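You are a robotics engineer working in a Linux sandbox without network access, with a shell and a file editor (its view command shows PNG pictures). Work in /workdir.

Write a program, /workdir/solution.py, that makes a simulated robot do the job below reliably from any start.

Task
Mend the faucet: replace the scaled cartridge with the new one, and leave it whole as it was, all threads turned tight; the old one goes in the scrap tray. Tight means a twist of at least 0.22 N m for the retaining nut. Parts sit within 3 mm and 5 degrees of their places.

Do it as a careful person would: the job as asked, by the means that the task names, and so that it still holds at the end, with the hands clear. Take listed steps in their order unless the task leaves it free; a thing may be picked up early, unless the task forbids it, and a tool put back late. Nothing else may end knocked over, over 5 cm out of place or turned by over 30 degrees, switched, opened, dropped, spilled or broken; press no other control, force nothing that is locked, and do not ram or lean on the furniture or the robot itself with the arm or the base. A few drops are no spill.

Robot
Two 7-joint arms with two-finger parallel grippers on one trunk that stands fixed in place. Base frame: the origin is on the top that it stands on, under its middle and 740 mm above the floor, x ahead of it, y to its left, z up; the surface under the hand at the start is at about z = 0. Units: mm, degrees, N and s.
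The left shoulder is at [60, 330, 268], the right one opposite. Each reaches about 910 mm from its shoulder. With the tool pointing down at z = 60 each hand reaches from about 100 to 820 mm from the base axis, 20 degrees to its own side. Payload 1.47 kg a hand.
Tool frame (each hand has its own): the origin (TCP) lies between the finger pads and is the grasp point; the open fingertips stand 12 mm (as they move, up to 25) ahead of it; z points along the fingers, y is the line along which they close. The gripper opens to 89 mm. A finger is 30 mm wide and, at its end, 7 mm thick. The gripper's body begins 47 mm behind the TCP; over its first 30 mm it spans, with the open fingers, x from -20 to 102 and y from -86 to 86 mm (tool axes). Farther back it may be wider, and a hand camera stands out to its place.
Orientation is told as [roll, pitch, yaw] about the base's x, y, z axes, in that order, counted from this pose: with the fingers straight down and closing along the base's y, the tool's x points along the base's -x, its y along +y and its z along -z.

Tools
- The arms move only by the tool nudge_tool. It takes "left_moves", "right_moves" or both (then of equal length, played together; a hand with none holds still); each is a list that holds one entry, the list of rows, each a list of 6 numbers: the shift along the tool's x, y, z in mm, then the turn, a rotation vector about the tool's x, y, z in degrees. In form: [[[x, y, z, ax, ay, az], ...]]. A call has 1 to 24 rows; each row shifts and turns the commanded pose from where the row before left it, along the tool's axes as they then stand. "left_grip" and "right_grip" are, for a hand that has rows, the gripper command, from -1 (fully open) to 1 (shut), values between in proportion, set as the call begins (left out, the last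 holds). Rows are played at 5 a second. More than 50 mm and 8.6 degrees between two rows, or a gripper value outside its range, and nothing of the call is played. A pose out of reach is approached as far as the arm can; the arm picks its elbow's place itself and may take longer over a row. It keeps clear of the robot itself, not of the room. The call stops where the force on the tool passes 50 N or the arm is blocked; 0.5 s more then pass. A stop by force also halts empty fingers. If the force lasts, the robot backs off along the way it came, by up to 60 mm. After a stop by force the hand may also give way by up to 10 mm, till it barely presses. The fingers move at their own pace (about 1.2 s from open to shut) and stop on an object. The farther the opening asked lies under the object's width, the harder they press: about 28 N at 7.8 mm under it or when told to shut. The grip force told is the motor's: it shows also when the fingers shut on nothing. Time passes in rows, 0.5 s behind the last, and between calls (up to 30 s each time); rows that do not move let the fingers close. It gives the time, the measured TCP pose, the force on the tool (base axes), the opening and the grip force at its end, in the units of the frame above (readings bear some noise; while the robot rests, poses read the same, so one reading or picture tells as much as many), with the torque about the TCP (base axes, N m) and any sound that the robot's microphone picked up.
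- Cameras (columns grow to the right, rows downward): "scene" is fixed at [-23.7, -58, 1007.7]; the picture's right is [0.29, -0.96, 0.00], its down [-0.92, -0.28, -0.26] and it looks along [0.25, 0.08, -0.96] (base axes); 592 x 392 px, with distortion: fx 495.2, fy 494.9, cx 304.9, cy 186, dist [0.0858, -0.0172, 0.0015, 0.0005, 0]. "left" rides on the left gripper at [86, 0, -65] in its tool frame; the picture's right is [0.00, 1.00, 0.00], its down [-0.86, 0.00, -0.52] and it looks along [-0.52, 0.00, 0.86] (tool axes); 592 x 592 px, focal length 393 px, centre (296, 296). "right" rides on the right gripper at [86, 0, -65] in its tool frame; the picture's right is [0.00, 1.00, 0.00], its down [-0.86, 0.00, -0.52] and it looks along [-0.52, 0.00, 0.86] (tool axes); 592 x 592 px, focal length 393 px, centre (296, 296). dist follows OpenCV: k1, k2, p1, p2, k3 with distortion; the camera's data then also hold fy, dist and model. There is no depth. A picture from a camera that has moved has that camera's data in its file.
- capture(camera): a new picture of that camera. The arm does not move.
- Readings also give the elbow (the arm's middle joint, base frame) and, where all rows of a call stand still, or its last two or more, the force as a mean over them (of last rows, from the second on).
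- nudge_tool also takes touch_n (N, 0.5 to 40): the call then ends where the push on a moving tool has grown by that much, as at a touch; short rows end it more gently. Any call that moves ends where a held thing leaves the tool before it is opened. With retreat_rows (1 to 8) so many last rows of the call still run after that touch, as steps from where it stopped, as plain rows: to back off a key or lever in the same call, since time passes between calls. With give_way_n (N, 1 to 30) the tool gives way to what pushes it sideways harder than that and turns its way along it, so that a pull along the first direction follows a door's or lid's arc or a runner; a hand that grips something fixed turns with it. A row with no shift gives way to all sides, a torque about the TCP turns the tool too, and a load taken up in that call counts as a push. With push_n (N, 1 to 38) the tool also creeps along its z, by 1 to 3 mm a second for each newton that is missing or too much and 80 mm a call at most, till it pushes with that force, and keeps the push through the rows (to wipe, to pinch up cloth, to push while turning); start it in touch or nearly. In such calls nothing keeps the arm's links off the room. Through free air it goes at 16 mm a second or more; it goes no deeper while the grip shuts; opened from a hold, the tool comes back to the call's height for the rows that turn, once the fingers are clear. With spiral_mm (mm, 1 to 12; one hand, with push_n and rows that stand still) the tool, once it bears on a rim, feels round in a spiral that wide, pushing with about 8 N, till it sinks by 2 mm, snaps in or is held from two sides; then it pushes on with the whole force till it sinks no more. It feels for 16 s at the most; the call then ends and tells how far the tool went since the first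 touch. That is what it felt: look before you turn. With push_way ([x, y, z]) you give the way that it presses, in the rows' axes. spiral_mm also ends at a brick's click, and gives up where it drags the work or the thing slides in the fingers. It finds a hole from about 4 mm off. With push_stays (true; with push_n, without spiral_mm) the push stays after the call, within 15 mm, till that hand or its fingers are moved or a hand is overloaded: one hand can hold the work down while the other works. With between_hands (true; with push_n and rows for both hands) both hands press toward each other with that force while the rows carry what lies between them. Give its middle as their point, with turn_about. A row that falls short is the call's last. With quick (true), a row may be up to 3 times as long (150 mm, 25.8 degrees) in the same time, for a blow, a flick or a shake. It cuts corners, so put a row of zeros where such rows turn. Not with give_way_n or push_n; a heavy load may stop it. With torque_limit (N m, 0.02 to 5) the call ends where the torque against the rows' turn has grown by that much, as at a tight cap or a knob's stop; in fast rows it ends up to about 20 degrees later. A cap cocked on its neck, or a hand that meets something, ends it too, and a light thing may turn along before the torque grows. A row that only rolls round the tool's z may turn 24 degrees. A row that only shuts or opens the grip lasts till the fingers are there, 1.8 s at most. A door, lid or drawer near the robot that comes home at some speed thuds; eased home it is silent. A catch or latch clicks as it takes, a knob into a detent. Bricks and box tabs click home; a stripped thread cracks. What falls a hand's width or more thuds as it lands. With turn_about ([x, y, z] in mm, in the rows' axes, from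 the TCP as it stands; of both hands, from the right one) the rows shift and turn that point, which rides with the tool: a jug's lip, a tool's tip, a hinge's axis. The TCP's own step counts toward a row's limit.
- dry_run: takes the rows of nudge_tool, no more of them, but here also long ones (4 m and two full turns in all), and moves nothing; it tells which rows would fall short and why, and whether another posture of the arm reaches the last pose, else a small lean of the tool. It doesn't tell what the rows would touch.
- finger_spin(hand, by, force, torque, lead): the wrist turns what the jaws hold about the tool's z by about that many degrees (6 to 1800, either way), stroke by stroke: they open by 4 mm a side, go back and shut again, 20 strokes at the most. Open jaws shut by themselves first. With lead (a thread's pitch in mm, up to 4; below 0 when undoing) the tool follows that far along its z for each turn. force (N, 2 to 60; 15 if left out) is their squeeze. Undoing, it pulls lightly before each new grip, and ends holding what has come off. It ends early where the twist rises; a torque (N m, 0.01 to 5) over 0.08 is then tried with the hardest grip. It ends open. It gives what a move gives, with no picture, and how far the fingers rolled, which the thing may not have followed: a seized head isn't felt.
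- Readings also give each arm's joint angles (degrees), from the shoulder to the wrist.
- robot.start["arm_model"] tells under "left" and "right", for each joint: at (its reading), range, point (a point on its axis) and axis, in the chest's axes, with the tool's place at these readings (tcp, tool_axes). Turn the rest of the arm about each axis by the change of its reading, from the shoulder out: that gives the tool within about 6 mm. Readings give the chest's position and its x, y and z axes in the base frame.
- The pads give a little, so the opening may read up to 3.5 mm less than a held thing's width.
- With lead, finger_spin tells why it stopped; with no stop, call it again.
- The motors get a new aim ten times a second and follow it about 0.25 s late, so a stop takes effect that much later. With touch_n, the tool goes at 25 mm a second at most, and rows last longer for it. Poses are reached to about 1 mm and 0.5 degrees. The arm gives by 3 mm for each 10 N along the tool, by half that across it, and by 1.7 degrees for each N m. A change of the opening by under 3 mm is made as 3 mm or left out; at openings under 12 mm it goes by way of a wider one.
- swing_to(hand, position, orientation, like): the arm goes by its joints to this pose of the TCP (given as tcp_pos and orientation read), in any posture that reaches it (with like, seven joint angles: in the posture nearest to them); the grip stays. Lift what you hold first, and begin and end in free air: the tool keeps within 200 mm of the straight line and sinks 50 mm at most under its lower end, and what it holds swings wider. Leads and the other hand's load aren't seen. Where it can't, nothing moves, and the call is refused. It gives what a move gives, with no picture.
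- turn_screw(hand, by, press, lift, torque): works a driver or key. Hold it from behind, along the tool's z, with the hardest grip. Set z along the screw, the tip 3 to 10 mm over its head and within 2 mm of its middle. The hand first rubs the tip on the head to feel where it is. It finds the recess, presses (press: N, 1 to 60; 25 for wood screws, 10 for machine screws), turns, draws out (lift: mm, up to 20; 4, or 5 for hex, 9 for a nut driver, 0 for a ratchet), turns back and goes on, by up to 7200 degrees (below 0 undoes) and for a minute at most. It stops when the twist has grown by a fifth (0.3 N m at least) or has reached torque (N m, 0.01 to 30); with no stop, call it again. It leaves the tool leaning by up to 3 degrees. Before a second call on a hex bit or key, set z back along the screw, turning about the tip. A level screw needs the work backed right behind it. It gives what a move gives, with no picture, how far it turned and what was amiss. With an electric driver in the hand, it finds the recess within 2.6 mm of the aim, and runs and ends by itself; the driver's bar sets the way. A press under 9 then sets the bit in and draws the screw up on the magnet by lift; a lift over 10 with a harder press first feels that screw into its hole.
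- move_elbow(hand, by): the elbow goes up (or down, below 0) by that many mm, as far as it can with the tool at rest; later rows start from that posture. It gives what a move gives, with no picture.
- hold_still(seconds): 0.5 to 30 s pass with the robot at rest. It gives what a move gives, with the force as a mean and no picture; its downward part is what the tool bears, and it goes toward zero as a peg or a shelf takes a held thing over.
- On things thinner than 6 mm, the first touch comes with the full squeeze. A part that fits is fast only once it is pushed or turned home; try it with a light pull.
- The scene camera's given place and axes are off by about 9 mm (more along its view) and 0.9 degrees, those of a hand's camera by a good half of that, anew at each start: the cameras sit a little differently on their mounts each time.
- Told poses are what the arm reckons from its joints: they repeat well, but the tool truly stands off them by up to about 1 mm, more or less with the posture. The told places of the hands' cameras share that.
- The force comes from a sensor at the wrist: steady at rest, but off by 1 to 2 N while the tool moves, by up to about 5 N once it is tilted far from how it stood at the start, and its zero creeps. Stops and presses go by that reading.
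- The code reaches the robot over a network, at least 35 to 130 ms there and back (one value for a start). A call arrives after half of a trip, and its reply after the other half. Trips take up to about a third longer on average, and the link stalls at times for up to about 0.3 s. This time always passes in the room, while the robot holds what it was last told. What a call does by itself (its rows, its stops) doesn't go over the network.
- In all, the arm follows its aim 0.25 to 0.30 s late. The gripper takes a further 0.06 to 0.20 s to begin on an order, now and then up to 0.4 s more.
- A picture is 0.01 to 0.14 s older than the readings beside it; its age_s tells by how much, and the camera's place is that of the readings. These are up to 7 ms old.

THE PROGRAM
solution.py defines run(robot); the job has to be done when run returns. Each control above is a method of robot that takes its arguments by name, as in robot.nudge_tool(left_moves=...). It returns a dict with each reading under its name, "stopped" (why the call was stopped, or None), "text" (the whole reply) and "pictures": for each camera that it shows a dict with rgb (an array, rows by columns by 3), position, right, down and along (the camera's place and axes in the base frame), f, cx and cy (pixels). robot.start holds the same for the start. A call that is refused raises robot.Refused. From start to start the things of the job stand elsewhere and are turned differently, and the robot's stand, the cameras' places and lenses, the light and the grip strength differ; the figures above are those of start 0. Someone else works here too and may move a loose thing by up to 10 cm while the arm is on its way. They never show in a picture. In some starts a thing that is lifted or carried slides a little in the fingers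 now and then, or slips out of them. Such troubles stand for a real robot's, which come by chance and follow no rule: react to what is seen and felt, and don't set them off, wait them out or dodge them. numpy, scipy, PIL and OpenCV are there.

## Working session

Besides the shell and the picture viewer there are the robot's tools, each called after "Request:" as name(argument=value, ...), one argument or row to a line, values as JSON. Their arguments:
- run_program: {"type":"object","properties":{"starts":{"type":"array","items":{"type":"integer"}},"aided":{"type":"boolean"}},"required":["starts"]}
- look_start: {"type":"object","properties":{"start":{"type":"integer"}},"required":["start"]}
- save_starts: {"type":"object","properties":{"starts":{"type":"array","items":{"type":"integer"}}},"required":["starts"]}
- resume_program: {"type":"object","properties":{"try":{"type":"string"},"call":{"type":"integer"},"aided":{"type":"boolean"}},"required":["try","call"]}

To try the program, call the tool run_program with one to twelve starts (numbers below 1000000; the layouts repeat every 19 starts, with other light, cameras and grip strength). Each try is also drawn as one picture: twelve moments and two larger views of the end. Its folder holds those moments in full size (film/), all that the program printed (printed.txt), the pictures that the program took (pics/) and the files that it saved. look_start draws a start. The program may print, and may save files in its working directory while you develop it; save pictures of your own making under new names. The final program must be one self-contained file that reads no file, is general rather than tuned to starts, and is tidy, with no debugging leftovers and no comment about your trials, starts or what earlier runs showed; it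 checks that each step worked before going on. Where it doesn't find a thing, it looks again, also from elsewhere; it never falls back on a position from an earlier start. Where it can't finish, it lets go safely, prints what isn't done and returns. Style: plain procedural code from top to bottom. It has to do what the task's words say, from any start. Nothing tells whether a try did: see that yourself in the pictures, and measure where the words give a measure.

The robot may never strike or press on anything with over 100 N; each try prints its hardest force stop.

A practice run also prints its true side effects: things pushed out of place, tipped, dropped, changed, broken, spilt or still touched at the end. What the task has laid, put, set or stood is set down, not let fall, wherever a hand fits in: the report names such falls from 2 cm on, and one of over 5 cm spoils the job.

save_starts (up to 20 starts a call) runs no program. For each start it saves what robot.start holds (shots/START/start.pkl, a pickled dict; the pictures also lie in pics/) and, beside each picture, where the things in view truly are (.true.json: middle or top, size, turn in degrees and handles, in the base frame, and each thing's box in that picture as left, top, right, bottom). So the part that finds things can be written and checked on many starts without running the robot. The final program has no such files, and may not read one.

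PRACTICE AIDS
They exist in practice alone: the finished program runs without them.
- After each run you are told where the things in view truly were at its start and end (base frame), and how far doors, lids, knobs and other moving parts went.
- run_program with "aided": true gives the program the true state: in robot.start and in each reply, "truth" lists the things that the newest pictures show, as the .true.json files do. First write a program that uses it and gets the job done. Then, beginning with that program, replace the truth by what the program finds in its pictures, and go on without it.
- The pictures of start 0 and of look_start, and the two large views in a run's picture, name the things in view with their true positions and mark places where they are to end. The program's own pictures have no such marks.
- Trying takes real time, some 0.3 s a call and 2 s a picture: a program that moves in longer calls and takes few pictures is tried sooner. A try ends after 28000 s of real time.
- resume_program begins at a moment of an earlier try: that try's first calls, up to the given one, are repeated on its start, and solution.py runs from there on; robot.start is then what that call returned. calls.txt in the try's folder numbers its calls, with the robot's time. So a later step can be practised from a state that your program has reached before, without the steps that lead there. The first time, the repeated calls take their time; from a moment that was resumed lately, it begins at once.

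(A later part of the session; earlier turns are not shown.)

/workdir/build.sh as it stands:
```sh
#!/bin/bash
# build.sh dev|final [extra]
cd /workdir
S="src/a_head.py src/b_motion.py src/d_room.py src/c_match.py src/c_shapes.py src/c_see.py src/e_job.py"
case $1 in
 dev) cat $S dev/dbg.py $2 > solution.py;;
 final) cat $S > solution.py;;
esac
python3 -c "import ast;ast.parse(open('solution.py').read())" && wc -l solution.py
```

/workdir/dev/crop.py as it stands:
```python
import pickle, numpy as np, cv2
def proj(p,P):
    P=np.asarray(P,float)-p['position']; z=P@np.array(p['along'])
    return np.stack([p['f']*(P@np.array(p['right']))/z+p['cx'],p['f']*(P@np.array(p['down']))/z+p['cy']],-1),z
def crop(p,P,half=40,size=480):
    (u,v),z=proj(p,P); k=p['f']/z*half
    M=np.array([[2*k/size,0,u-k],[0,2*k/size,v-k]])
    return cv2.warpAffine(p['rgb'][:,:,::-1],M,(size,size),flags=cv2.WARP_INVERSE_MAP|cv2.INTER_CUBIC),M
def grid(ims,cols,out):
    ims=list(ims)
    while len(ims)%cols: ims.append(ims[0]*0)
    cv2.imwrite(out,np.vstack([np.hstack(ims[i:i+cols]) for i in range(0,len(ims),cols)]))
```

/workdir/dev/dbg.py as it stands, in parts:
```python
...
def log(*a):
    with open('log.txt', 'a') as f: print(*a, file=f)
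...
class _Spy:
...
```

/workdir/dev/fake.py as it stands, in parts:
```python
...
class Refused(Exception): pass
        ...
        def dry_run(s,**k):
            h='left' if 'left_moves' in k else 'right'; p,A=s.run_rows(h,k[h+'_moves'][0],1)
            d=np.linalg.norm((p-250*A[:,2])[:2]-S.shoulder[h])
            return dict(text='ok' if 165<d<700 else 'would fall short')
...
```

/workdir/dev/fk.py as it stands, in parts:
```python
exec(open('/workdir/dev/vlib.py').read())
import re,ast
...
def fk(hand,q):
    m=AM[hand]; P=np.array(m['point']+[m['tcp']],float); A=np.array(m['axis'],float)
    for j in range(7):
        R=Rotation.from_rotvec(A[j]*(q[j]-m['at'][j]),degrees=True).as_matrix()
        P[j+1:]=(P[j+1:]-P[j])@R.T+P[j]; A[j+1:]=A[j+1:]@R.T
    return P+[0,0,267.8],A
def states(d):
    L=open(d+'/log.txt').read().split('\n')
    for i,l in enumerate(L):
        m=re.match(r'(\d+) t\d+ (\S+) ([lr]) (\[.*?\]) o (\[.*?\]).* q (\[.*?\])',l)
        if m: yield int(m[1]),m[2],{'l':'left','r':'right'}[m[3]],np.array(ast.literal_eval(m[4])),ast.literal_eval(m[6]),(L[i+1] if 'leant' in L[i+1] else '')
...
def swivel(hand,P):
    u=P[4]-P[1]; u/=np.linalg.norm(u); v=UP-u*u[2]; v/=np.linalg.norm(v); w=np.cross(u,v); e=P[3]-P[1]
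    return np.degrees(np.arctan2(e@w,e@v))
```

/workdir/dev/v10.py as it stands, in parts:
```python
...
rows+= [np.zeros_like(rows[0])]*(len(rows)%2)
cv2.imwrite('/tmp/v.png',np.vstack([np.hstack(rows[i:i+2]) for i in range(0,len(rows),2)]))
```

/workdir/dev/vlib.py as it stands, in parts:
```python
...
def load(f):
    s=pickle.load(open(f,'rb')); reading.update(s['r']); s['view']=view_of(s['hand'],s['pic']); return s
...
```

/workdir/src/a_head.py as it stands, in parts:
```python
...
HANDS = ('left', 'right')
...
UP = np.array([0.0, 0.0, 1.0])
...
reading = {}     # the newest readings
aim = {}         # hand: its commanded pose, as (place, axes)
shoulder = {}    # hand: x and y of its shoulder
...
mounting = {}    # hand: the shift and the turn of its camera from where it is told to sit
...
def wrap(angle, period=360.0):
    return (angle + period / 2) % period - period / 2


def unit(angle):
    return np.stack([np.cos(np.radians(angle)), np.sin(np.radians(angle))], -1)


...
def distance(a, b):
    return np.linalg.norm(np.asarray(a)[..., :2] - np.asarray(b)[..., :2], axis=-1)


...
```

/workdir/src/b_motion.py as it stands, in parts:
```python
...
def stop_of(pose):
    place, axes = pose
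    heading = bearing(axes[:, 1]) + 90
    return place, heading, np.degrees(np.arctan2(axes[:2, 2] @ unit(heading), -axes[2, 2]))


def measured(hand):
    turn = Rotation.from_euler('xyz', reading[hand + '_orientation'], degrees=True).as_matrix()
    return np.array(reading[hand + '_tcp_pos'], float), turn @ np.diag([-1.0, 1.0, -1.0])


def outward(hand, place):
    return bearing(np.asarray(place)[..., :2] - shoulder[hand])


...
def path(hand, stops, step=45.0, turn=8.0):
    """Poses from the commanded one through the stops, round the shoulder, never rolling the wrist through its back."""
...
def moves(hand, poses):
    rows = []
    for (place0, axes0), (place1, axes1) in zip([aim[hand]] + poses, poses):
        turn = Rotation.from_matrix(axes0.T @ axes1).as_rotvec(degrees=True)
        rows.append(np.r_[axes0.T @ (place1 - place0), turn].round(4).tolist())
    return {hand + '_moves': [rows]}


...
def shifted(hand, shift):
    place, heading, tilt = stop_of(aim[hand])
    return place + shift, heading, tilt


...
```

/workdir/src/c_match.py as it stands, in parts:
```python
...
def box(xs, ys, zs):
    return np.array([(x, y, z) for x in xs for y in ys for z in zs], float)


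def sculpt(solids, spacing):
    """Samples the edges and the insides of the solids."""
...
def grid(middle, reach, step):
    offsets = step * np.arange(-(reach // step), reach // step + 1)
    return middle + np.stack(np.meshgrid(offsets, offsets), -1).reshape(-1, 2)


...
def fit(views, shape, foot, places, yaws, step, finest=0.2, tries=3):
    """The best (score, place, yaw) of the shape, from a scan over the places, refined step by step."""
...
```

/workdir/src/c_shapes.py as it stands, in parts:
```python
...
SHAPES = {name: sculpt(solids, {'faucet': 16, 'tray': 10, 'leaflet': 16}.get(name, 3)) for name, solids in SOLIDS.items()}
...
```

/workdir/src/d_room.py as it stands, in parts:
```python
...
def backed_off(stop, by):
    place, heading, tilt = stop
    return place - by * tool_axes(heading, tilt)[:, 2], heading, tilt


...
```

```bash
cd /workdir; f() { grep -v "hardest\|stops so\|    dry " $1 | sed 's/; the commanded.*//; s/ F \[[^]]*\] Tz [-0-9.]*//; s/cpu.*//' | cut -c1-200; }; echo 136; f runs/028_start136/log.txt | grep -A60 "TUMBLE dome" | grep -v "retire" | tail -42; echo 143; f runs/028_start143/log.txt | grep -A200 "TUMBLE nut" | grep "##\|snap\|>>" | head -40
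```

```text
136
208 t230 search/views_round/travel r [265.6, -514.6, 210.5] o [0.2, 0.0, 135.0] w 88.7 q [5, -51, -39, 151, -31, 75, 32] {'grip': -1.0}
209    snap 18 views_round [('cartridge', [83.0, -133.0], 0.0, -65.0, 0), ('retaining nut', [285.0, -210.0], 80.0, -25.0, 0), ('dome cover', [220.0, -468.0], 0.0, -160.0, 180), ('faucet lever', [421.0
212 t234 search/views_round/travel r [265.7, -418.6, 209.8] o [-0.2, -0.1, -135.0] w 88.7 q [29, -69, -38, 157, -35, 87, -29] {'grip': -1.0}
213    snap 19 views_round [('cartridge', [83.0, -133.0], 0.0, -65.0, 0), ('dome cover', [220.0, -468.0], 0.0, -160.0, 180), ('faucet lever', [421.0, -138.0], 0.0, 20.0, 180)]
216 t240 search/views_round/travel r [178.0, -508.9, 210.2] o [0.3, 0.0, 59.0] w 88.7 q [-28, -60, -22, 160, -19, 78, 85] {'grip': -1.0}
217 t241 search/views_round/travel r [169.0, -514.8, 210.6] o [0.2, 0.0, 45.1] w 88.7 q [-33, -59, -20, 160, -18, 77, 94] {'grip': -1.0}
218    snap 20 views_round [('cartridge', [83.0, -133.0], 0.0, -65.0, 0), ('retaining nut', [285.0, -210.0], 80.0, -25.0, 0), ('dome cover', [220.0, -468.0], 0.0, -160.0, 180), ('faucet lever', [421.0
   ## best_score 0.51    
   ## find True [('dome', [221.8, -468.7], 335, 0.0, 1)]   
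221 t246 take/hover_over/travel r [220.6, -468.6, 79.1] o [0.0, 0.0, 135.1] w 66.0 q [-8, -50, -44, 175, -42, 53, 32] {'grip': -0.49}
222    snap 21 sight [('cartridge', [83.0, -133.0], 0.0, -65.0, 0), ('dome cover', [220.0, -468.0], 0.0, -160.0, 180), ('faucet lever', [421.0, -138.0], 0.0, 20.0, 180)]
   ## sight False [('dome', [221.8, -468.7], 335, 0.0, 1)]   
225 t249 search/views_round/travel r [269.4, -516.7, 209.8] o [0.0, 0.0, 135.1] w 88.7 q [2, -48, -37, 151, -28, 72, 29] {'grip': -1.0}
226    snap 22 views_round [('cartridge', [83.0, -133.0], 0.0, -65.0, 0), ('retaining nut', [285.0, -210.0], 80.0, -25.0, 0), ('dome cover', [220.0, -468.0], 0.0, -160.0, 180), ('faucet lever', [421.0
229 t253 search/views_round/travel r [270.1, -420.5, 209.5] o [0.0, -0.2, -135.4] w 88.7 q [26, -66, -37, 157, -34, 84, -32] {'grip': -1.0}
230    snap 23 views_round [('cartridge', [83.0, -133.0], 0.0, -65.0, 0), ('dome cover', [220.0, -468.0], 0.0, -160.0, 180), ('faucet lever', [421.0, -138.0], 0.0, 20.0, 180)]
233 t258 search/views_round/travel r [182.5, -510.9, 209.4] o [0.1, -0.1, 58.9] w 88.7 q [-30, -57, -20, 160, -17, 76, 83] {'grip': -1.0}
234 t260 search/views_round/travel r [173.8, -516.6, 209.9] o [0.2, 0.2, 44.9] w 88.7 q [-35, -57, -18, 160, -16, 75, 93] {'grip': -1.0}
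235    snap 24 views_round [('cartridge', [83.0, -133.0], 0.0, -65.0, 0), ('retaining nut', [285.0, -210.0], 80.0, -25.0, 0), ('dome cover', [220.0, -468.0], 0.0, -160.0, 180), ('faucet lever', [421.0
   ## best_score 0.51    
   ## find True [('dome', [221.8, -468.7], 335, 0.0, 1)]   
238 t264 take/hover_over/travel r [221.2, -468.3, 78.4] o [0.3, -0.3, 135.0] w 66.0 q [-11, -47, -39, 176, -37, 50, 30] {'grip': -0.49}
239    snap 25 sight [('cartridge', [83.0, -133.0], 0.0, -65.0, 0), ('dome cover', [220.0, -468.0], 0.0, -160.0, 180), ('faucet lever', [421.0, -138.0], 0.0, 20.0, 180)]
   ## sight False [('dome', [221.8, -468.7], 335, 0.0, 1)]   
242 t267 search/views_round/travel r [269.9, -516.7, 210.3] o [0.2, -0.1, 134.9] w 88.7 q [-2, -45, -33, 151, -24, 70, 26] {'grip': -1.0}
243    snap 26 views_round [('cartridge', [83.0, -133.0], 0.0, -65.0, 0), ('retaining nut', [285.0, -210.0], 80.0, -25.0, 0), ('dome cover', [220.0, -468.0], 0.0, -160.0, 180), ('faucet lever', [421.0
246 t271 search/views_round/travel r [270.6, -420.2, 209.3] o [-0.1, -0.3, -135.2] w 88.7 q [22, -63, -35, 157, -31, 82, -34] {'grip': -1.0}
247    snap 27 views_round [('cartridge', [83.0, -133.0], 0.0, -65.0, 0), ('dome cover', [220.0, -468.0], 0.0, -160.0, 180), ('faucet lever', [421.0, -138.0], 0.0, 20.0, 180)]
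250 t276 search/views_round/travel r [183.0, -510.9, 210.1] o [0.3, 0.0, 58.9] w 88.7 q [-34, -56, -17, 160, -15, 75, 81] {'grip': -1.0}
251 t278 search/views_round/travel r [173.9, -516.7, 210.1] o [0.3, 0.0, 44.7] w 88.7 q [-39, -56, -15, 160, -13, 75, 90] {'grip': -1.0}
252    snap 28 views_round [('cartridge', [83.0, -133.0], 0.0, -65.0, 0), ('retaining nut', [285.0, -210.0], 80.0, -25.0, 0), ('dome cover', [220.0, -468.0], 0.0, -160.0, 180), ('faucet lever', [421.0
   ## best_score 0.47    
   ## find True [('dome', [222.1, -468.1], 335, 0.0, 1)]   
255 t283 take/hover_over/travel r [222.0, -467.7, 79.1] o [0.4, -0.3, 134.8] w 66.0 q [-14, -46, -35, 176, -33, 49, 28] {'grip': -0.49}
256    snap 29 sight [('cartridge', [83.0, -133.0], 0.0, -65.0, 0), ('dome cover', [220.0, -468.0], 0.0, -160.0, 180), ('faucet lever', [421.0, -138.0], 0.0, 20.0, 180)]
   ## sight False [('dome', [222.1, -468.1], 335, 0.0, 1)]   
259 t285 search/views_round/travel r [270.9, -515.7, 210.4] o [0.3, -0.2, 134.8] w 88.7 q [-5, -44, -30, 151, -22, 69, 25] {'grip': -1.0}
260    snap 30 views_round [('cartridge', [83.0, -133.0], 0.0, -65.0, 0), ('retaining nut', [285.0, -210.0], 80.0, -25.0, 0), ('dome cover', [220.0, -468.0], 0.0, -160.0, 180), ('faucet lever', [421.0
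263 t289 search/views_round/travel r [270.8, -420.0, 210.1] o [-0.1, -0.2, -135.3] w 88.7 q [19, -61, -33, 157, -29, 81, -37] {'grip': -1.0}
264    snap 31 views_round [('cartridge', [83.0, -133.0], 0.0, -65.0, 0), ('dome cover', [220.0, -468.0], 0.0, -160.0, 180), ('faucet lever', [421.0, -138.0], 0.0, 20.0, 180)]
267 t295 search/views_round/travel r [183.5, -509.5, 210.0] o [0.3, 0.1, 58.9] w 88.7 q [-38, -55, -14, 160, -12, 75, 78] {'grip': -1.0}
268 t296 search/views_round/travel r [174.2, -515.1, 210.6] o [0.3, 0.1, 44.5] w 88.7 q [-42, -55, -13, 160, -11, 74, 88] {'grip': -1.0}
143
   ## TUMBLE nut (array([ 245.15487032, -430.73512029,  105.        ]), np.float64(27.052999117835625), np.int64(90))
   >> heard: thud
210    snap 21 views_round [('cartridge', [235.0, -342.0], 0.0, -104.0, 0), ('retaining nut', [217.0, -439.0], 0.0, -13.0, 180), ('dome cover', [539.0, -318.0], 0.0, -90.0, 180), ('faucet lever', [291
214    snap 22 views_round [('cartridge', [235.0, -342.0], 0.0, -104.0, 0), ('retaining nut', [217.0, -439.0], 0.0, -13.0, 180), ('dome cover', [539.0, -318.0], 0.0, -90.0, 180), ('faucet lever', [291
218    snap 23 views_round [('cartridge', [235.0, -342.0], 0.0, -104.0, 0), ('retaining nut', [217.0, -439.0], 0.0, -13.0, 180), ('dome cover', [539.0, -318.0], 0.0, -90.0, 180), ('faucet lever', [291
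   ## best_score 0.7    
   ## find True [('nut', [216.6, -439.0], -13, 0.0, 1)]   
222    snap 24 sight [('cartridge', [235.0, -342.0], 0.0, -104.0, 0), ('retaining nut', [217.0, -439.0], 0.0, -13.0, 180), ('dome cover', [539.0, -318.0], 0.0, -90.0, 180), ('faucet lever', [291.0, -4
   ## sight True [('nut', [216.5, -439.1], -16, 0.0, 1)]   
   >> right hand out of reach, approached as far as the arm can: row 1 (row 1: the arm would meet the robot's body; short by 6.0 mm and 2.0 degrees)
   >> right hand out of reach, approached as far as the arm can: row 1 (row 1: the arm would meet the robot's body; short by 6.0 mm and 1.0 degrees)
233    snap 25 sight [('cartridge', [235.0, -342.0], 0.0, -104.0, 0), ('retaining nut', [217.0, -439.0], 0.0, -13.0, 180), ('dome cover', [539.0, -318.0], 0.0, -90.0, 180), ('faucet lever', [291.0, -4
   ## sight True [('nut', [216.5, -438.8], 9, 0.0, 1)]   
237    snap 26 sight [('cartridge', [235.0, -342.0], 0.0, -104.0, 0), ('retaining nut', [217.0, -439.0], 0.0, -13.0, 180), ('dome cover', [539.0, -318.0], 0.0, -90.0, 180), ('faucet lever', [291.0, -4
   ## sight True [('nut', [216.5, -439.3], -14, 0.0, 1)]   
241    snap 27 sight [('cartridge', [235.0, -342.0], 0.0, -104.0, 0), ('retaining nut', [217.0, -439.0], 0.0, -13.0, 180), ('dome cover', [539.0, -318.0], 0.0, -90.0, 180), ('faucet lever', [291.0, -4
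   ## sight True [('nut', [216.3, -439.2], 11, 0.0, 1)]   
245    snap 28 sight [('cartridge', [235.0, -342.0], 0.0, -104.0, 0), ('retaining nut', [217.0, -439.0], 0.0, -13.0, 180), ('dome cover', [539.0, -318.0], 0.0, -90.0, 180), ('faucet lever', [291.0, -4
   ## sight True [('nut', [216.5, -439.1], -13, 0.0, 1)]   
249    snap 29 sight [('cartridge', [235.0, -342.0], 0.0, -104.0, 0), ('retaining nut', [217.0, -439.0], 0.0, -13.0, 180), ('dome cover', [539.0, -318.0], 0.0, -90.0, 180), ('faucet lever', [291.0, -4
   ## sight True [('nut', [216.5, -439.2], 10, 0.0, 1)]   
253    snap 30 sight [('cartridge', [235.0, -342.0], 0.0, -104.0, 0), ('retaining nut', [217.0, -439.0], 0.0, -13.0, 180), ('dome cover', [539.0, -318.0], 0.0, -90.0, 180), ('faucet lever', [291.0, -4
   ## sight True [('nut', [216.3, -439.3], 47, 0.0, 1)]   
257    snap 31 sight [('cartridge', [235.0, -342.0], 0.0, -104.0, 0), ('retaining nut', [217.0, -439.0], 0.0, -13.0, 180), ('dome cover', [539.0, -318.0], 0.0, -90.0, 180), ('faucet lever', [291.0, -4
   ## sight True [('nut', [216.2, -439.2], 76, 0.0, 1)]   
261    snap 32 sight [('cartridge', [235.0, -342.0], 0.0, -104.0, 0), ('retaining nut', [217.0, -439.0], 0.0, -13.0, 180), ('dome cover', [539.0, -318.0], 0.0, -90.0, 180), ('faucet lever', [291.0, -4
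   ## sight True [('nut', [216.5, -439.2], 106, 0.0, 1)]   
```

```bash
cd /workdir; f() { grep -v "hardest\|stops so" $1 | sed 's/; the commanded.*//; s/ F \[[^]]*\] Tz [-0-9.]*//; s/cpu.*//' | cut -c1-330; }; for s in 134 140 141; do echo == $s; f runs/028_start$s/log.txt | grep -v "let_go_safely" | tail -40 | grep "##\|snap\|dry" | tail -7; done
```

```text
== 134
225    dry take/lift/travel left hand would fall short: row 13, 14, 15, 16, 17, 18, 19, 20, 21 (row 13: joint 2, 4 at its end (1 is at the shoulder); short by 5.0 mm and 3.0 degr
   ## TUMBLE nut (array([304.17147767, 299.79797911, 105.        ]), np.float64(-95.93651251915664), np.int64(90))
236    snap 26 views_round [('cartridge', [18.0, 143.0], 0.0, 105.0, 0), ('retaining nut', [299.0, 308.0], -9.0, 154.0, 95), ('dome cover', [341.0, 329.0], 0.0, -110.0, 0), ('faucet lever', [296.0, 259.0], -13.0, 121.0, 88), ('scaled cartridge', [202.0, 101.0], 46.0, -71.0, 0)]
240    snap 27 views_round [('cartridge', [18.0, 143.0], 0.0, 105.0, 0), ('retaining nut', [299.0, 308.0], -9.0, 154.0, 95), ('dome cover', [341.0, 329.0], 0.0, -110.0, 0), ('faucet lever', [296.0, 259.0], -13.0, 121.0, 88), ('scaled cartridge', [202.0, 101.0], 46.0, -71.0, 0)]
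244    snap 28 views_round [('cartridge', [18.0, 143.0], 0.0, 105.0, 0), ('retaining nut', [299.0, 308.0], -9.0, 154.0, 95), ('dome cover', [341.0, 329.0], 0.0, -110.0, 0), ('faucet lever', [296.0, 259.0], -13.0, 121.0, 88), ('scaled cartridge', [202.0, 101.0], 46.0, -71.0, 0)]
   ## best_score 0.65    
   ## find True [('nut', [301.4, 308.6], 62, 0.0, 2)]   
== 140
   ## grasp True [('new cartridge', [96.6, -52.4], 252, 0.0, 0)]   
   ## TUMBLE new cartridge (array([ 274.62458261, -300.22096297,  175.        ]), np.float64(87.98853120657586), np.int64(110))
508    snap 71 views_round [('cartridge', [330.0, -234.0], -7.0, 99.0, 90), ('retaining nut', [515.0, -424.0], -9.0, -60.0, 95), ('dome cover', [166.0, 54.0], 0.0, 37.0, 180), ('faucet lever', [315.0, -476.0], 0.0, -40.0, 180), ('scaled cartridge', [372.0, -389.0], -5.0, 170.0, 90)]
512    snap 72 views_round [('cartridge', [330.0, -234.0], -7.0, 99.0, 90), ('dome cover', [166.0, 54.0], 0.0, 37.0, 180), ('faucet lever', [315.0, -476.0], 0.0, -40.0, 180), ('scaled cartridge', [372.0, -389.0], -5.0, 170.0, 90)]
516    snap 73 views_round [('cartridge', [330.0, -234.0], -7.0, 99.0, 90), ('retaining nut', [515.0, -424.0], -9.0, -60.0, 95), ('dome cover', [166.0, 54.0], 0.0, 37.0, 180), ('faucet lever', [315.0, -476.0], 0.0, -40.0, 180), ('scaled cartridge', [372.0, -389.0], -5.0, 170.0, 90)]
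   ## best_score 0.63    
   ## find True [('new cartridge', [329.6, -234.9], 9, 0.0, 1)]   
== 141
47    dry take/lift/in_reach right hand would fall short: row 7, 8, 9, 10, 11, 12, 13, 14, 15, 16 (row 7: joint 4 at its end (1 is at the shoulder); short by 26.0 mm and 8.0 degre
   ## TUMBLE lever (array([ 473.39132371, -419.16134971,  105.        ]), np.float64(74.8988708669654), np.int64(70))
57    snap 11 views_round [('cartridge', [42.0, 103.0], 0.0, 54.0, 0), ('dome cover', [214.0, -139.0], 88.0, -25.0, 0), ('faucet lever', [443.0, -314.0], -13.0, 99.0, 88)]
61    snap 12 views_round [('cartridge', [42.0, 103.0], 0.0, 54.0, 0), ('dome cover', [214.0, -139.0], 88.0, -25.0, 0), ('faucet lever', [443.0, -314.0], -13.0, 99.0, 88)]
65    snap 13 views_round [('cartridge', [42.0, 103.0], 0.0, 54.0, 0), ('dome cover', [214.0, -139.0], 88.0, -25.0, 0), ('faucet lever', [443.0, -314.0], -13.0, 99.0, 88)]
   ## best_score 0.62    
   ## find True [('lever', [447.4, -347.0], 99, 0.0, 3)]   
```

```bash
cd /workdir; cat > /tmp/a.py <<'E'
exec(open('/workdir/dev/vlib.py').read())
ims=[]
for r in ('134','140','141','135'):
    f=sorted(glob.glob(f'runs/028_start{r}/p*_*.pkl'),key=lambda f:int(f.split('/p')[1].split('_')[0]))[-1]
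    s=pickle.load(open(f,'rb')); im=s['pic']['rgb'][:,:,::-1].copy(); cv2.putText(im,f[9:],(5,20),0,0.6,(0,0,255),2); ims.append(im)
cv2.imwrite('/tmp/v.png',np.vstack([np.hstack(ims[:2]),np.hstack(ims[2:])]))
E
python3 /tmp/a.py
```

```text
(no output)
```

View /tmp/v.png

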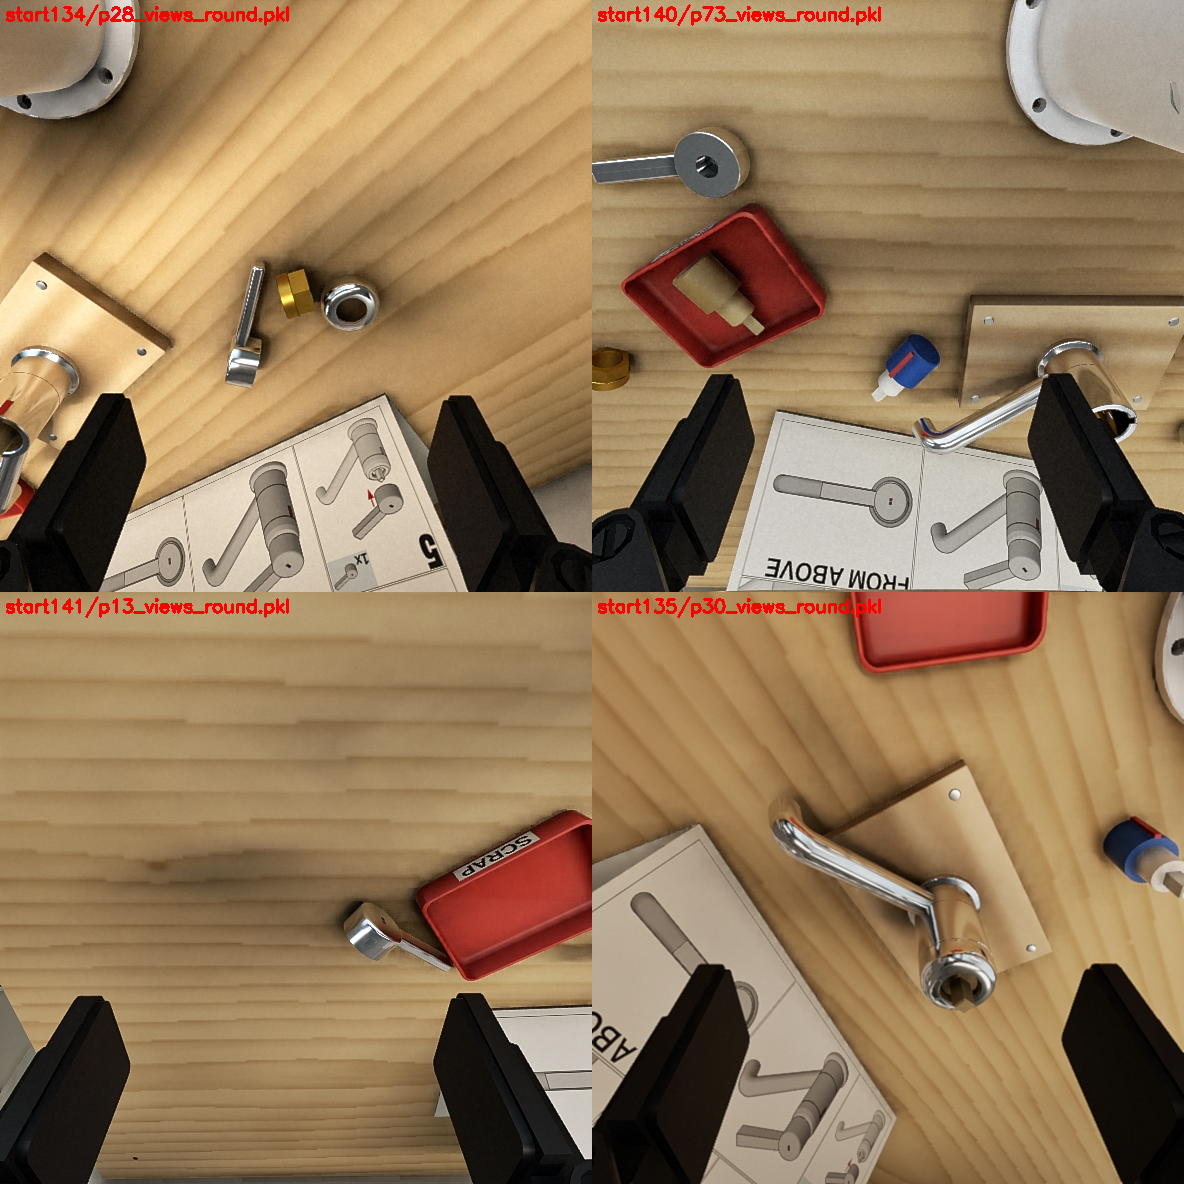

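```bash
cd /workdir; grep -n "" runs/029_start151/calls.txt | sed -n '195,204p' | cut -c1-160; cat > dev/x2.py <<'E'

def run(r):
    global robot
    robot = _Spy(r); reading.update(r.start)
    for hand in HANDS:
        aim[hand] = measured(hand); mounting[hand] = np.zeros(6)
    shoulder.update(left=np.array([60., 330]), right=np.array([60., -330]))
    h = 'left'; robot.h = h
    def dry():
        for name, stop in dict(back=backed_off(stop_of(aim[h]), 50), up=shifted(h, 60 * UP), out=shifted(h, np.r_[50 * unit(outward(h, aim[h][0])), 30])).items():
            log('  ', name, robot.r.dry_run(**moves(h, path(h, [stop], 20)))['text'][:260])
    log('elbow', reading[h + '_elbow']); dry()
    for by in (200, 200, -60, -100):
        try:
            reading.update(robot.move_elbow(hand=h, by=by)); log('elbow', by, reading[h + '_elbow']); dry()
        except robot.Refused as e: log('refused', e)
E
./build.sh dev dev/x2.py
```

```text
195:195 314.0 s nudge_tool
196:196 316.2 s nudge_tool
197:197 318.4 s nudge_tool
198:198 320.6 s nudge_tool
199:199 322.2 s nudge_tool
200:200 323.0 s nudge_tool
201:201 323.8 s nudge_tool
202:202 323.9 s dry_run
203:203 324.0 s dry_run
204:204 324.2 s dry_run
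1476 solution.py
```

Request:
resume_program(
  try="029_start151",
  call=201,
  aided=true,
)

```text
start 151: the program ran to its end; ended at 328 s after 19 calls; force stops 0; side effects: none; picture: runs/030_start151/film.png
truly, at the start (base frame, mm): cartridge middle [85.0, 23.0, 37.0], turned -175.0 degrees; dome cover middle [253.0, 0.0, 97.0], turned -70.0 degrees; faucet lever middle [264.0, -32.0, 119.0], turned -70.0 degrees; faucet scrap top [267.0, -197.0, 4.0], turned -106.0 degrees; leaflet middle [537.0, -70.0, 133.0], turned -99.0 degrees; scrap tray middle [267.0, -197.0, 13.0], turned -106.0 degrees
truly, at the end (base frame, mm): cartridge middle [135.0, 61.0, 37.0], turned -163.0 degrees; retaining nut middle [374.0, 32.0, 11.0], turned -50.0 degrees; dome cover middle [119.0, -90.0, 9.0], turned -59.0 degrees; faucet lever middle [324.0, 144.0, 12.0], turned -39.0 degrees; scaled cartridge middle [270.0, -192.0, 41.0], turned -59.0 degrees; faucet scrap top [267.0, -197.0, 4.0], turned -106.0 degrees; scrap tray middle [267.0, -197.0, 13.0], turned -106.0 degrees; leaflet middle [537.0, -70.0, 133.0], turned -99.0 degrees
```

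```bash
cd /workdir; cut -c1-300 runs/030_start151/log.txt; cat runs/030_start151/calls.txt | tail -20; cat > /tmp/a.py <<'E'
exec(open('/workdir/dev/fk.py').read())
for k,st,h,p,q,le in states('runs/029_start151'):
    if 184<=k<=201:
        P,A=fk(h,q); print(k,st,q,P[3].round(),P[4].round(),round(swivel(h,P)))
E
python3 /tmp/a.py
```

```text
elbow [-16.0, 383.0, 551.0]
   back left hand would fall short: row 1, 2, 3 (row 1: the arm would meet the robot's body; short by 17.0 mm and 0.0 degrees; another posture of the arm reaches the last pose)
   up left hand would fall short: row 1, 2, 3, 4 (row 1: the arm would meet the robot's body; short by 14.0 mm and 0.0 degrees; another posture of the arm reaches the last pose)
   out every row is in reach
1 t325  l [140.4, 72.4, 71.6] o [0.1, 34.9, 60.2] F [0.2, -0.5, -1.3] Tz -0.03 w 42.9 q [44, -27, 16, 175, 75, 38, -125] {'by': 200}
   >> left hand out of reach, approached as far as the arm can: row 1
elbow 200 [-16.0, 383.0, 551.0]
   back left hand would fall short: row 1, 2, 3 (row 1: the arm would meet the robot's body; short by 17.0 mm and 0.0 degrees; another posture of the arm reaches the last pose)
   up left hand would fall short: row 1, 2, 3, 4 (row 1: the arm would meet the robot's body; short by 14.0 mm and 0.0 degrees; another posture of the arm reaches the last pose)
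   out every row is in reach
2 t326  l [140.4, 72.4, 71.6] o [0.1, 34.9, 60.2] F [0.3, -0.5, -1.1] Tz -0.04 w 42.9 q [44, -27, 16, 175, 75, 38, -125] {'by': 200}
   >> left hand out of reach, approached as far as the arm can: row 1
elbow 200 [-16.0, 383.0, 551.0]
   back left hand would fall short: row 1, 2, 3 (row 1: the arm would meet the robot's body; short by 17.0 mm and 0.0 degrees; another posture of the arm reaches the last pose)
   up left hand would fall short: row 1, 2, 3, 4 (row 1: the arm would meet the robot's body; short by 14.0 mm and 0.0 degrees; another posture of the arm reaches the last pose)
   out every row is in reach
3 t327  l [140.4, 72.4, 71.6] o [0.1, 34.9, 60.2] F [0.3, -0.7, -0.9] Tz -0.05 w 42.9 q [44, -27, 16, 175, 75, 38, -125] {'by': -60}
   >> left hand out of reach, approached as far as the arm can: row 1
elbow -60 [-16.0, 383.0, 551.0]
   back left hand would fall short: row 1, 2, 3 (row 1: the arm would meet the robot's body; short by 17.0 mm and 0.0 degrees; another posture of the arm reaches the last pose)
   up left hand would fall short: row 1, 2, 3, 4 (row 1: the arm would meet the robot's body; short by 14.0 mm and 0.0 degrees; another posture of the arm reaches the last pose)
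   out every row is in reach
4 t328  l [140.4, 72.4, 71.6] o [0.1, 34.9, 60.2] F [0.2, -0.4, -1.0] Tz -0.03 w 42.9 q [44, -27, 16, 175, 75, 38, -125] {'by': -100}
   >> left hand out of reach, approached as far as the arm can: row 1
elbow -100 [-16.0, 383.0, 551.0]
   back left hand would fall short: row 1, 2, 3 (row 1: the arm would meet the robot's body; short by 17.0 mm and 0.0 degrees; another posture of the arm reaches the last pose)
   up left hand would fall short: row 1, 2, 3, 4 (row 1: the arm would meet the robot's body; short by 14.0 mm and 0.0 degrees; another posture of the arm reaches the last pose)
   out every row is in reach
201 323.8 s nudge_tool
202 323.8 s dry_run
203 323.9 s dry_run
204 323.9 s dry_run
205 324.8 s move_elbow
206 324.9 s dry_run
207 324.9 s dry_run
208 324.9 s dry_run
209 325.9 s move_elbow
210 325.9 s dry_run
211 325.9 s dry_run
212 326.0 s dry_run
213 326.9 s move_elbow
214 326.9 s dry_run
215 327.0 s dry_run
216 327.0 s dry_run
217 327.9 s move_elbow
218 328.0 s dry_run
219 328.0 s dry_run
220 328.1 s dry_run
185 take/grasp/settle [97, -36, -38, 176, 29, 23, -96] [109. 464. 529.] [139. 196. 304.] -22
186 grasp/ease_to/glide [124, -30, -57, 174, 43, 9, -106] [165. 406. 536.] [120. 171. 279.] -25
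187 take/grasp/set_jaws [124, -30, -57, 174, 43, 9, -106] [165. 406. 536.] [120. 171. 279.] -25
188 take/lift [93, -35, -41, 177, 27, 24, -101] [102. 464. 531.] [151. 208. 295.] -22
193 set_aside/stand/travel [43, -32, 16, 176, 71, 41, -119] [-32. 396. 543.] [140. 198. 309.] 9
194 set_aside/stand/bear_down [44, -27, 16, 175, 76, 38, -125] [-13. 381. 552.] [141. 190. 301.] 7
195 set_aside/stand/bear_down [45, -24, 16, 174, 80, 36, -128] [ -2. 371. 556.] [142. 184. 296.] 7
196 set_aside/stand/bear_down [45, -24, 16, 174, 80, 36, -128] [ -2. 371. 556.] [142. 184. 296.] 7
197 set_aside/stand/bear_down [45, -24, 16, 174, 80, 36, -128] [ -2. 371. 556.] [142. 184. 296.] 7
198 set_aside/stand/bear_down [45, -24, 16, 174, 79, 36, -128] [ -2. 371. 556.] [142. 184. 296.] 7
199 stand/release/set_jaws [45, -24, 16, 174, 79, 36, -128] [ -2. 371. 556.] [142. 184. 296.] 7
200 set_aside/stand/release [44, -27, 16, 175, 75, 38, -125] [-13. 381. 552.] [141. 190. 301.] 7
201 set_aside/stand/release [44, -27, 16, 175, 75, 38, -125] [-13. 381. 552.] [141. 190. 301.] 7
```

```bash
cd /workdir; cat > /tmp/a.py <<'E'
exec(open('/workdir/dev/fk.py').read())
shoulder.update(left=np.array([60., 330]), right=np.array([60., -330]))
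D=[]
for d in sorted(glob.glob('runs/029_start*')+glob.glob('runs/028_start*')):
    for k,st,h,p,q,le in states(d):
        P,A=fk(h,q); D.append((h,P,A[6],swivel(h,P),q))
print(len(D), np.linalg.norm(P[3]-P[1]),np.linalg.norm(P[4]-P[3]), np.percentile(np.abs([x[3] for x in D]),[50,75,90,99]))
def elbow(h,P,a,back,fore):
    top=np.r_[shoulder[h],268]; span=P[7]+back*a-top; L=np.linalg.norm(span); u=span/L
    al=np.clip((298**2-fore**2+L*L)/(2*L),-298,298); v=UP-u*u[2]
    return top+al*u+np.sqrt(298**2-al**2)*v/np.linalg.norm(v)
U=[x for x in D if abs(x[3])<8][::5]
for back in (200,247,280,310,340):
  for fore in (360,380,400,420):
    e=np.array([distance(elbow(h,P,a,back,fore),P[3]) for h,P,a,s,q in U]); print(back,fore,np.percentile(e,[50,90,99]).round())
E
python3 /tmp/a.py
cat > /tmp/b.py <<'E'
exec(open('/workdir/dev/vlib.py').read())
V=[]
for f,tr in pickle.load(open('/tmp/traycases.pkl','rb')):
    s=load(f); V.append((s['view'],s['mounting'],np.array(tr['centre'][:2]),tr['yaw']))
def rbox(l,w,r,zs,n=3):
    return np.array([(*(np.array([sx*(l-r),sy*(w-r)])+r*unit(a)*[sx,sy]),z) for sx in(-1,1) for sy in (-1,1) for a in np.linspace(0,90,n) for z in zs])
for l,w,l0,w0,r,h in [(65,50,65,50,0.01,25),(62,47,62,47,0.01,24),(62.5,47.5,62.5,47.5,0.01,24),(62.5,47.5,62.5,47.5,8,24),(62.5,47.5,60,45,8,24),(62.5,47.5,65,50,8,24),(62,47,65,50,0.01,24)]:
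    sh=sculpt([(np.r_[rbox(l,w,r,[h]),rbox(l0,w0,r,[0])],'red')],10); out=[]; rng=np.random.default_rng(0)
    for v,m,p,y in V*3:
        mounting.update(m)
        sc,pp,yy=fit([v],sh,0,grid(p+rng.uniform(-60,60,2),130,10),range(0,180,12),10,finest=1)
        out.append((sc,distance(pp,p),abs(wrap(yy-y,180))))
    out=np.array(out); print(l,w,l0,w0,r,h,out.mean(0).round(2),out.max(0).round(1),out[:,0].min().round(2),(out[:,2]>10).sum())
E
python3 /tmp/b.py
```

```text
5566 297.68653698590015 351.2221661569782 [ 13.64043738  33.51339897  64.46709256 101.93888786]
200 360 [155. 437. 468.]
200 380 [165. 436. 462.]
200 400 [166. 432. 449.]
200 420 [169. 425. 441.]
247 360 [122. 436. 467.]
247 380 [140. 437. 465.]
247 400 [154. 437. 468.]
247 420 [164. 436. 466.]
280 360 [124. 431. 468.]
280 380 [117. 436. 468.]
280 400 [136. 436. 467.]
280 420 [148. 437. 466.]
310 360 [103. 427. 466.]
310 380 [115. 430. 468.]
310 400 [107. 436. 468.]
310 420 [134. 435. 467.]
340 360 [105. 415. 461.]
340 380 [ 97. 423. 464.]
340 400 [108. 429. 467.]
340 420 [131. 432. 468.]
65 50 65 50 0.01 25 [0.49 3.45 0.78] [0.6 6.  2. ] 0.44 0
62 47 62 47 0.01 24 [0.62 1.44 0.39] [0.7 2.3 1.2] 0.55 0
62.5 47.5 62.5 47.5 0.01 24 [0.61 1.36 0.43] [0.7 2.2 1.2] 0.58 0
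62.5 47.5 62.5 47.5 8 24 [0.64 1.4  0.39] [0.7 2.3 1.2] 0.57 0
62.5 47.5 60 45 8 24 [0.63 1.8  0.44] [0.7 7.4 1.2] 0.56 0
62.5 47.5 65 50 8 24 [0.62 1.42 0.43] [0.7 2.4 1.2] 0.56 0
62 47 65 50 0.01 24 [0.59 1.61 0.4 ] [0.7 6.1 2. ] 0.5 0
```

```bash
cd /workdir; sed -i 's/D.append((h,P,A\[6\],/D.append((h,P,(P[6]-P[7])\/np.linalg.norm(P[6]-P[7]),/' /tmp/a.py; python3 /tmp/a.py
cat > /tmp/c.py <<'E'
exec(open('/workdir/dev/vlib.py').read())
print([(f[5:],tr['centre'],tr['yaw']) for f,tr in pickle.load(open('/tmp/traycases.pkl','rb')) if '154' in f])
new=sculpt([(box((-62.5,62.5),(-47.5,47.5),(0,24)),'red')],10)
for p in (13,14,15,16):
    s=pickle.load(open(f'runs/029_start154/p{p}_into_tray.pkl','rb')); mounting.update(s['mounting']); s=load(f'runs/029_start154/p{p}_into_tray.pkl')
    for sh in (SHAPES['tray'],new):
        print(p,fit([s['view']],sh,0,grid(s['room']['tray'][0],130,10),range(0,180,12),10,finest=1))
E
python3 /tmp/c.py
```

```text
5566 297.68653698590015 351.2221661569782 [ 13.64043738  33.51339897  64.46709256 101.93888786]
200 360 [ 90. 122. 139.]
200 380 [ 70.  95. 106.]
200 400 [50. 67. 72.]
200 420 [31. 47. 56.]
247 360 [65. 84. 91.]
247 380 [44. 60. 64.]
247 400 [26. 40. 50.]
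247 420 [22. 34. 70.]
280 360 [ 56.  89. 141.]
280 380 [37. 66. 83.]
280 400 [25. 38. 80.]
280 420 [ 28.  52. 101.]
310 360 [ 47. 103. 136.]
310 380 [ 31.  91. 136.]
310 400 [ 30.  96. 109.]
310 420 [ 39.  72. 125.]
340 360 [ 39. 120. 136.]
340 380 [ 33. 109. 131.]
340 400 [ 34. 119. 132.]
340 420 [ 47. 128. 145.]
[('029_start154/p13_into_tray.pkl', [68.0, 135.0, 13.0], -158.0), ('029_start154/p14_into_tray.pkl', [68.0, 135.0, 13.0], -158.0), ('029_start154/p15_into_tray.pkl', [68.0, 135.0, 13.0], -158.0), ('029_start154/p16_into_tray.pkl', [68.0, 135.0, 13.0], -158.0)]
13 (np.float64(0.43974401822918135), array([ 75.625, 149.375]), np.float64(114.0))
13 (np.float64(0.6044556009935789), array([ 69.375, 134.375]), np.float64(22.5))
14 (np.float64(0.4702192273619575), array([ 74.375, 132.5  ]), np.float64(21.75))
14 (np.float64(0.6172976432410835), array([ 69.375, 134.375]), np.float64(22.5))
15 (np.float64(0.4985524028556822), array([ 73.75, 155.  ]), np.float64(112.5))
15 (np.float64(0.5901855065443571), array([ 69.375, 134.375]), np.float64(23.25))
16 (np.float64(0.5017833004003651), array([ 65.625, 135.625]), np.float64(22.5))
16 (np.float64(0.6620310527656442), array([ 70., 135.]), np.float64(22.5))
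```

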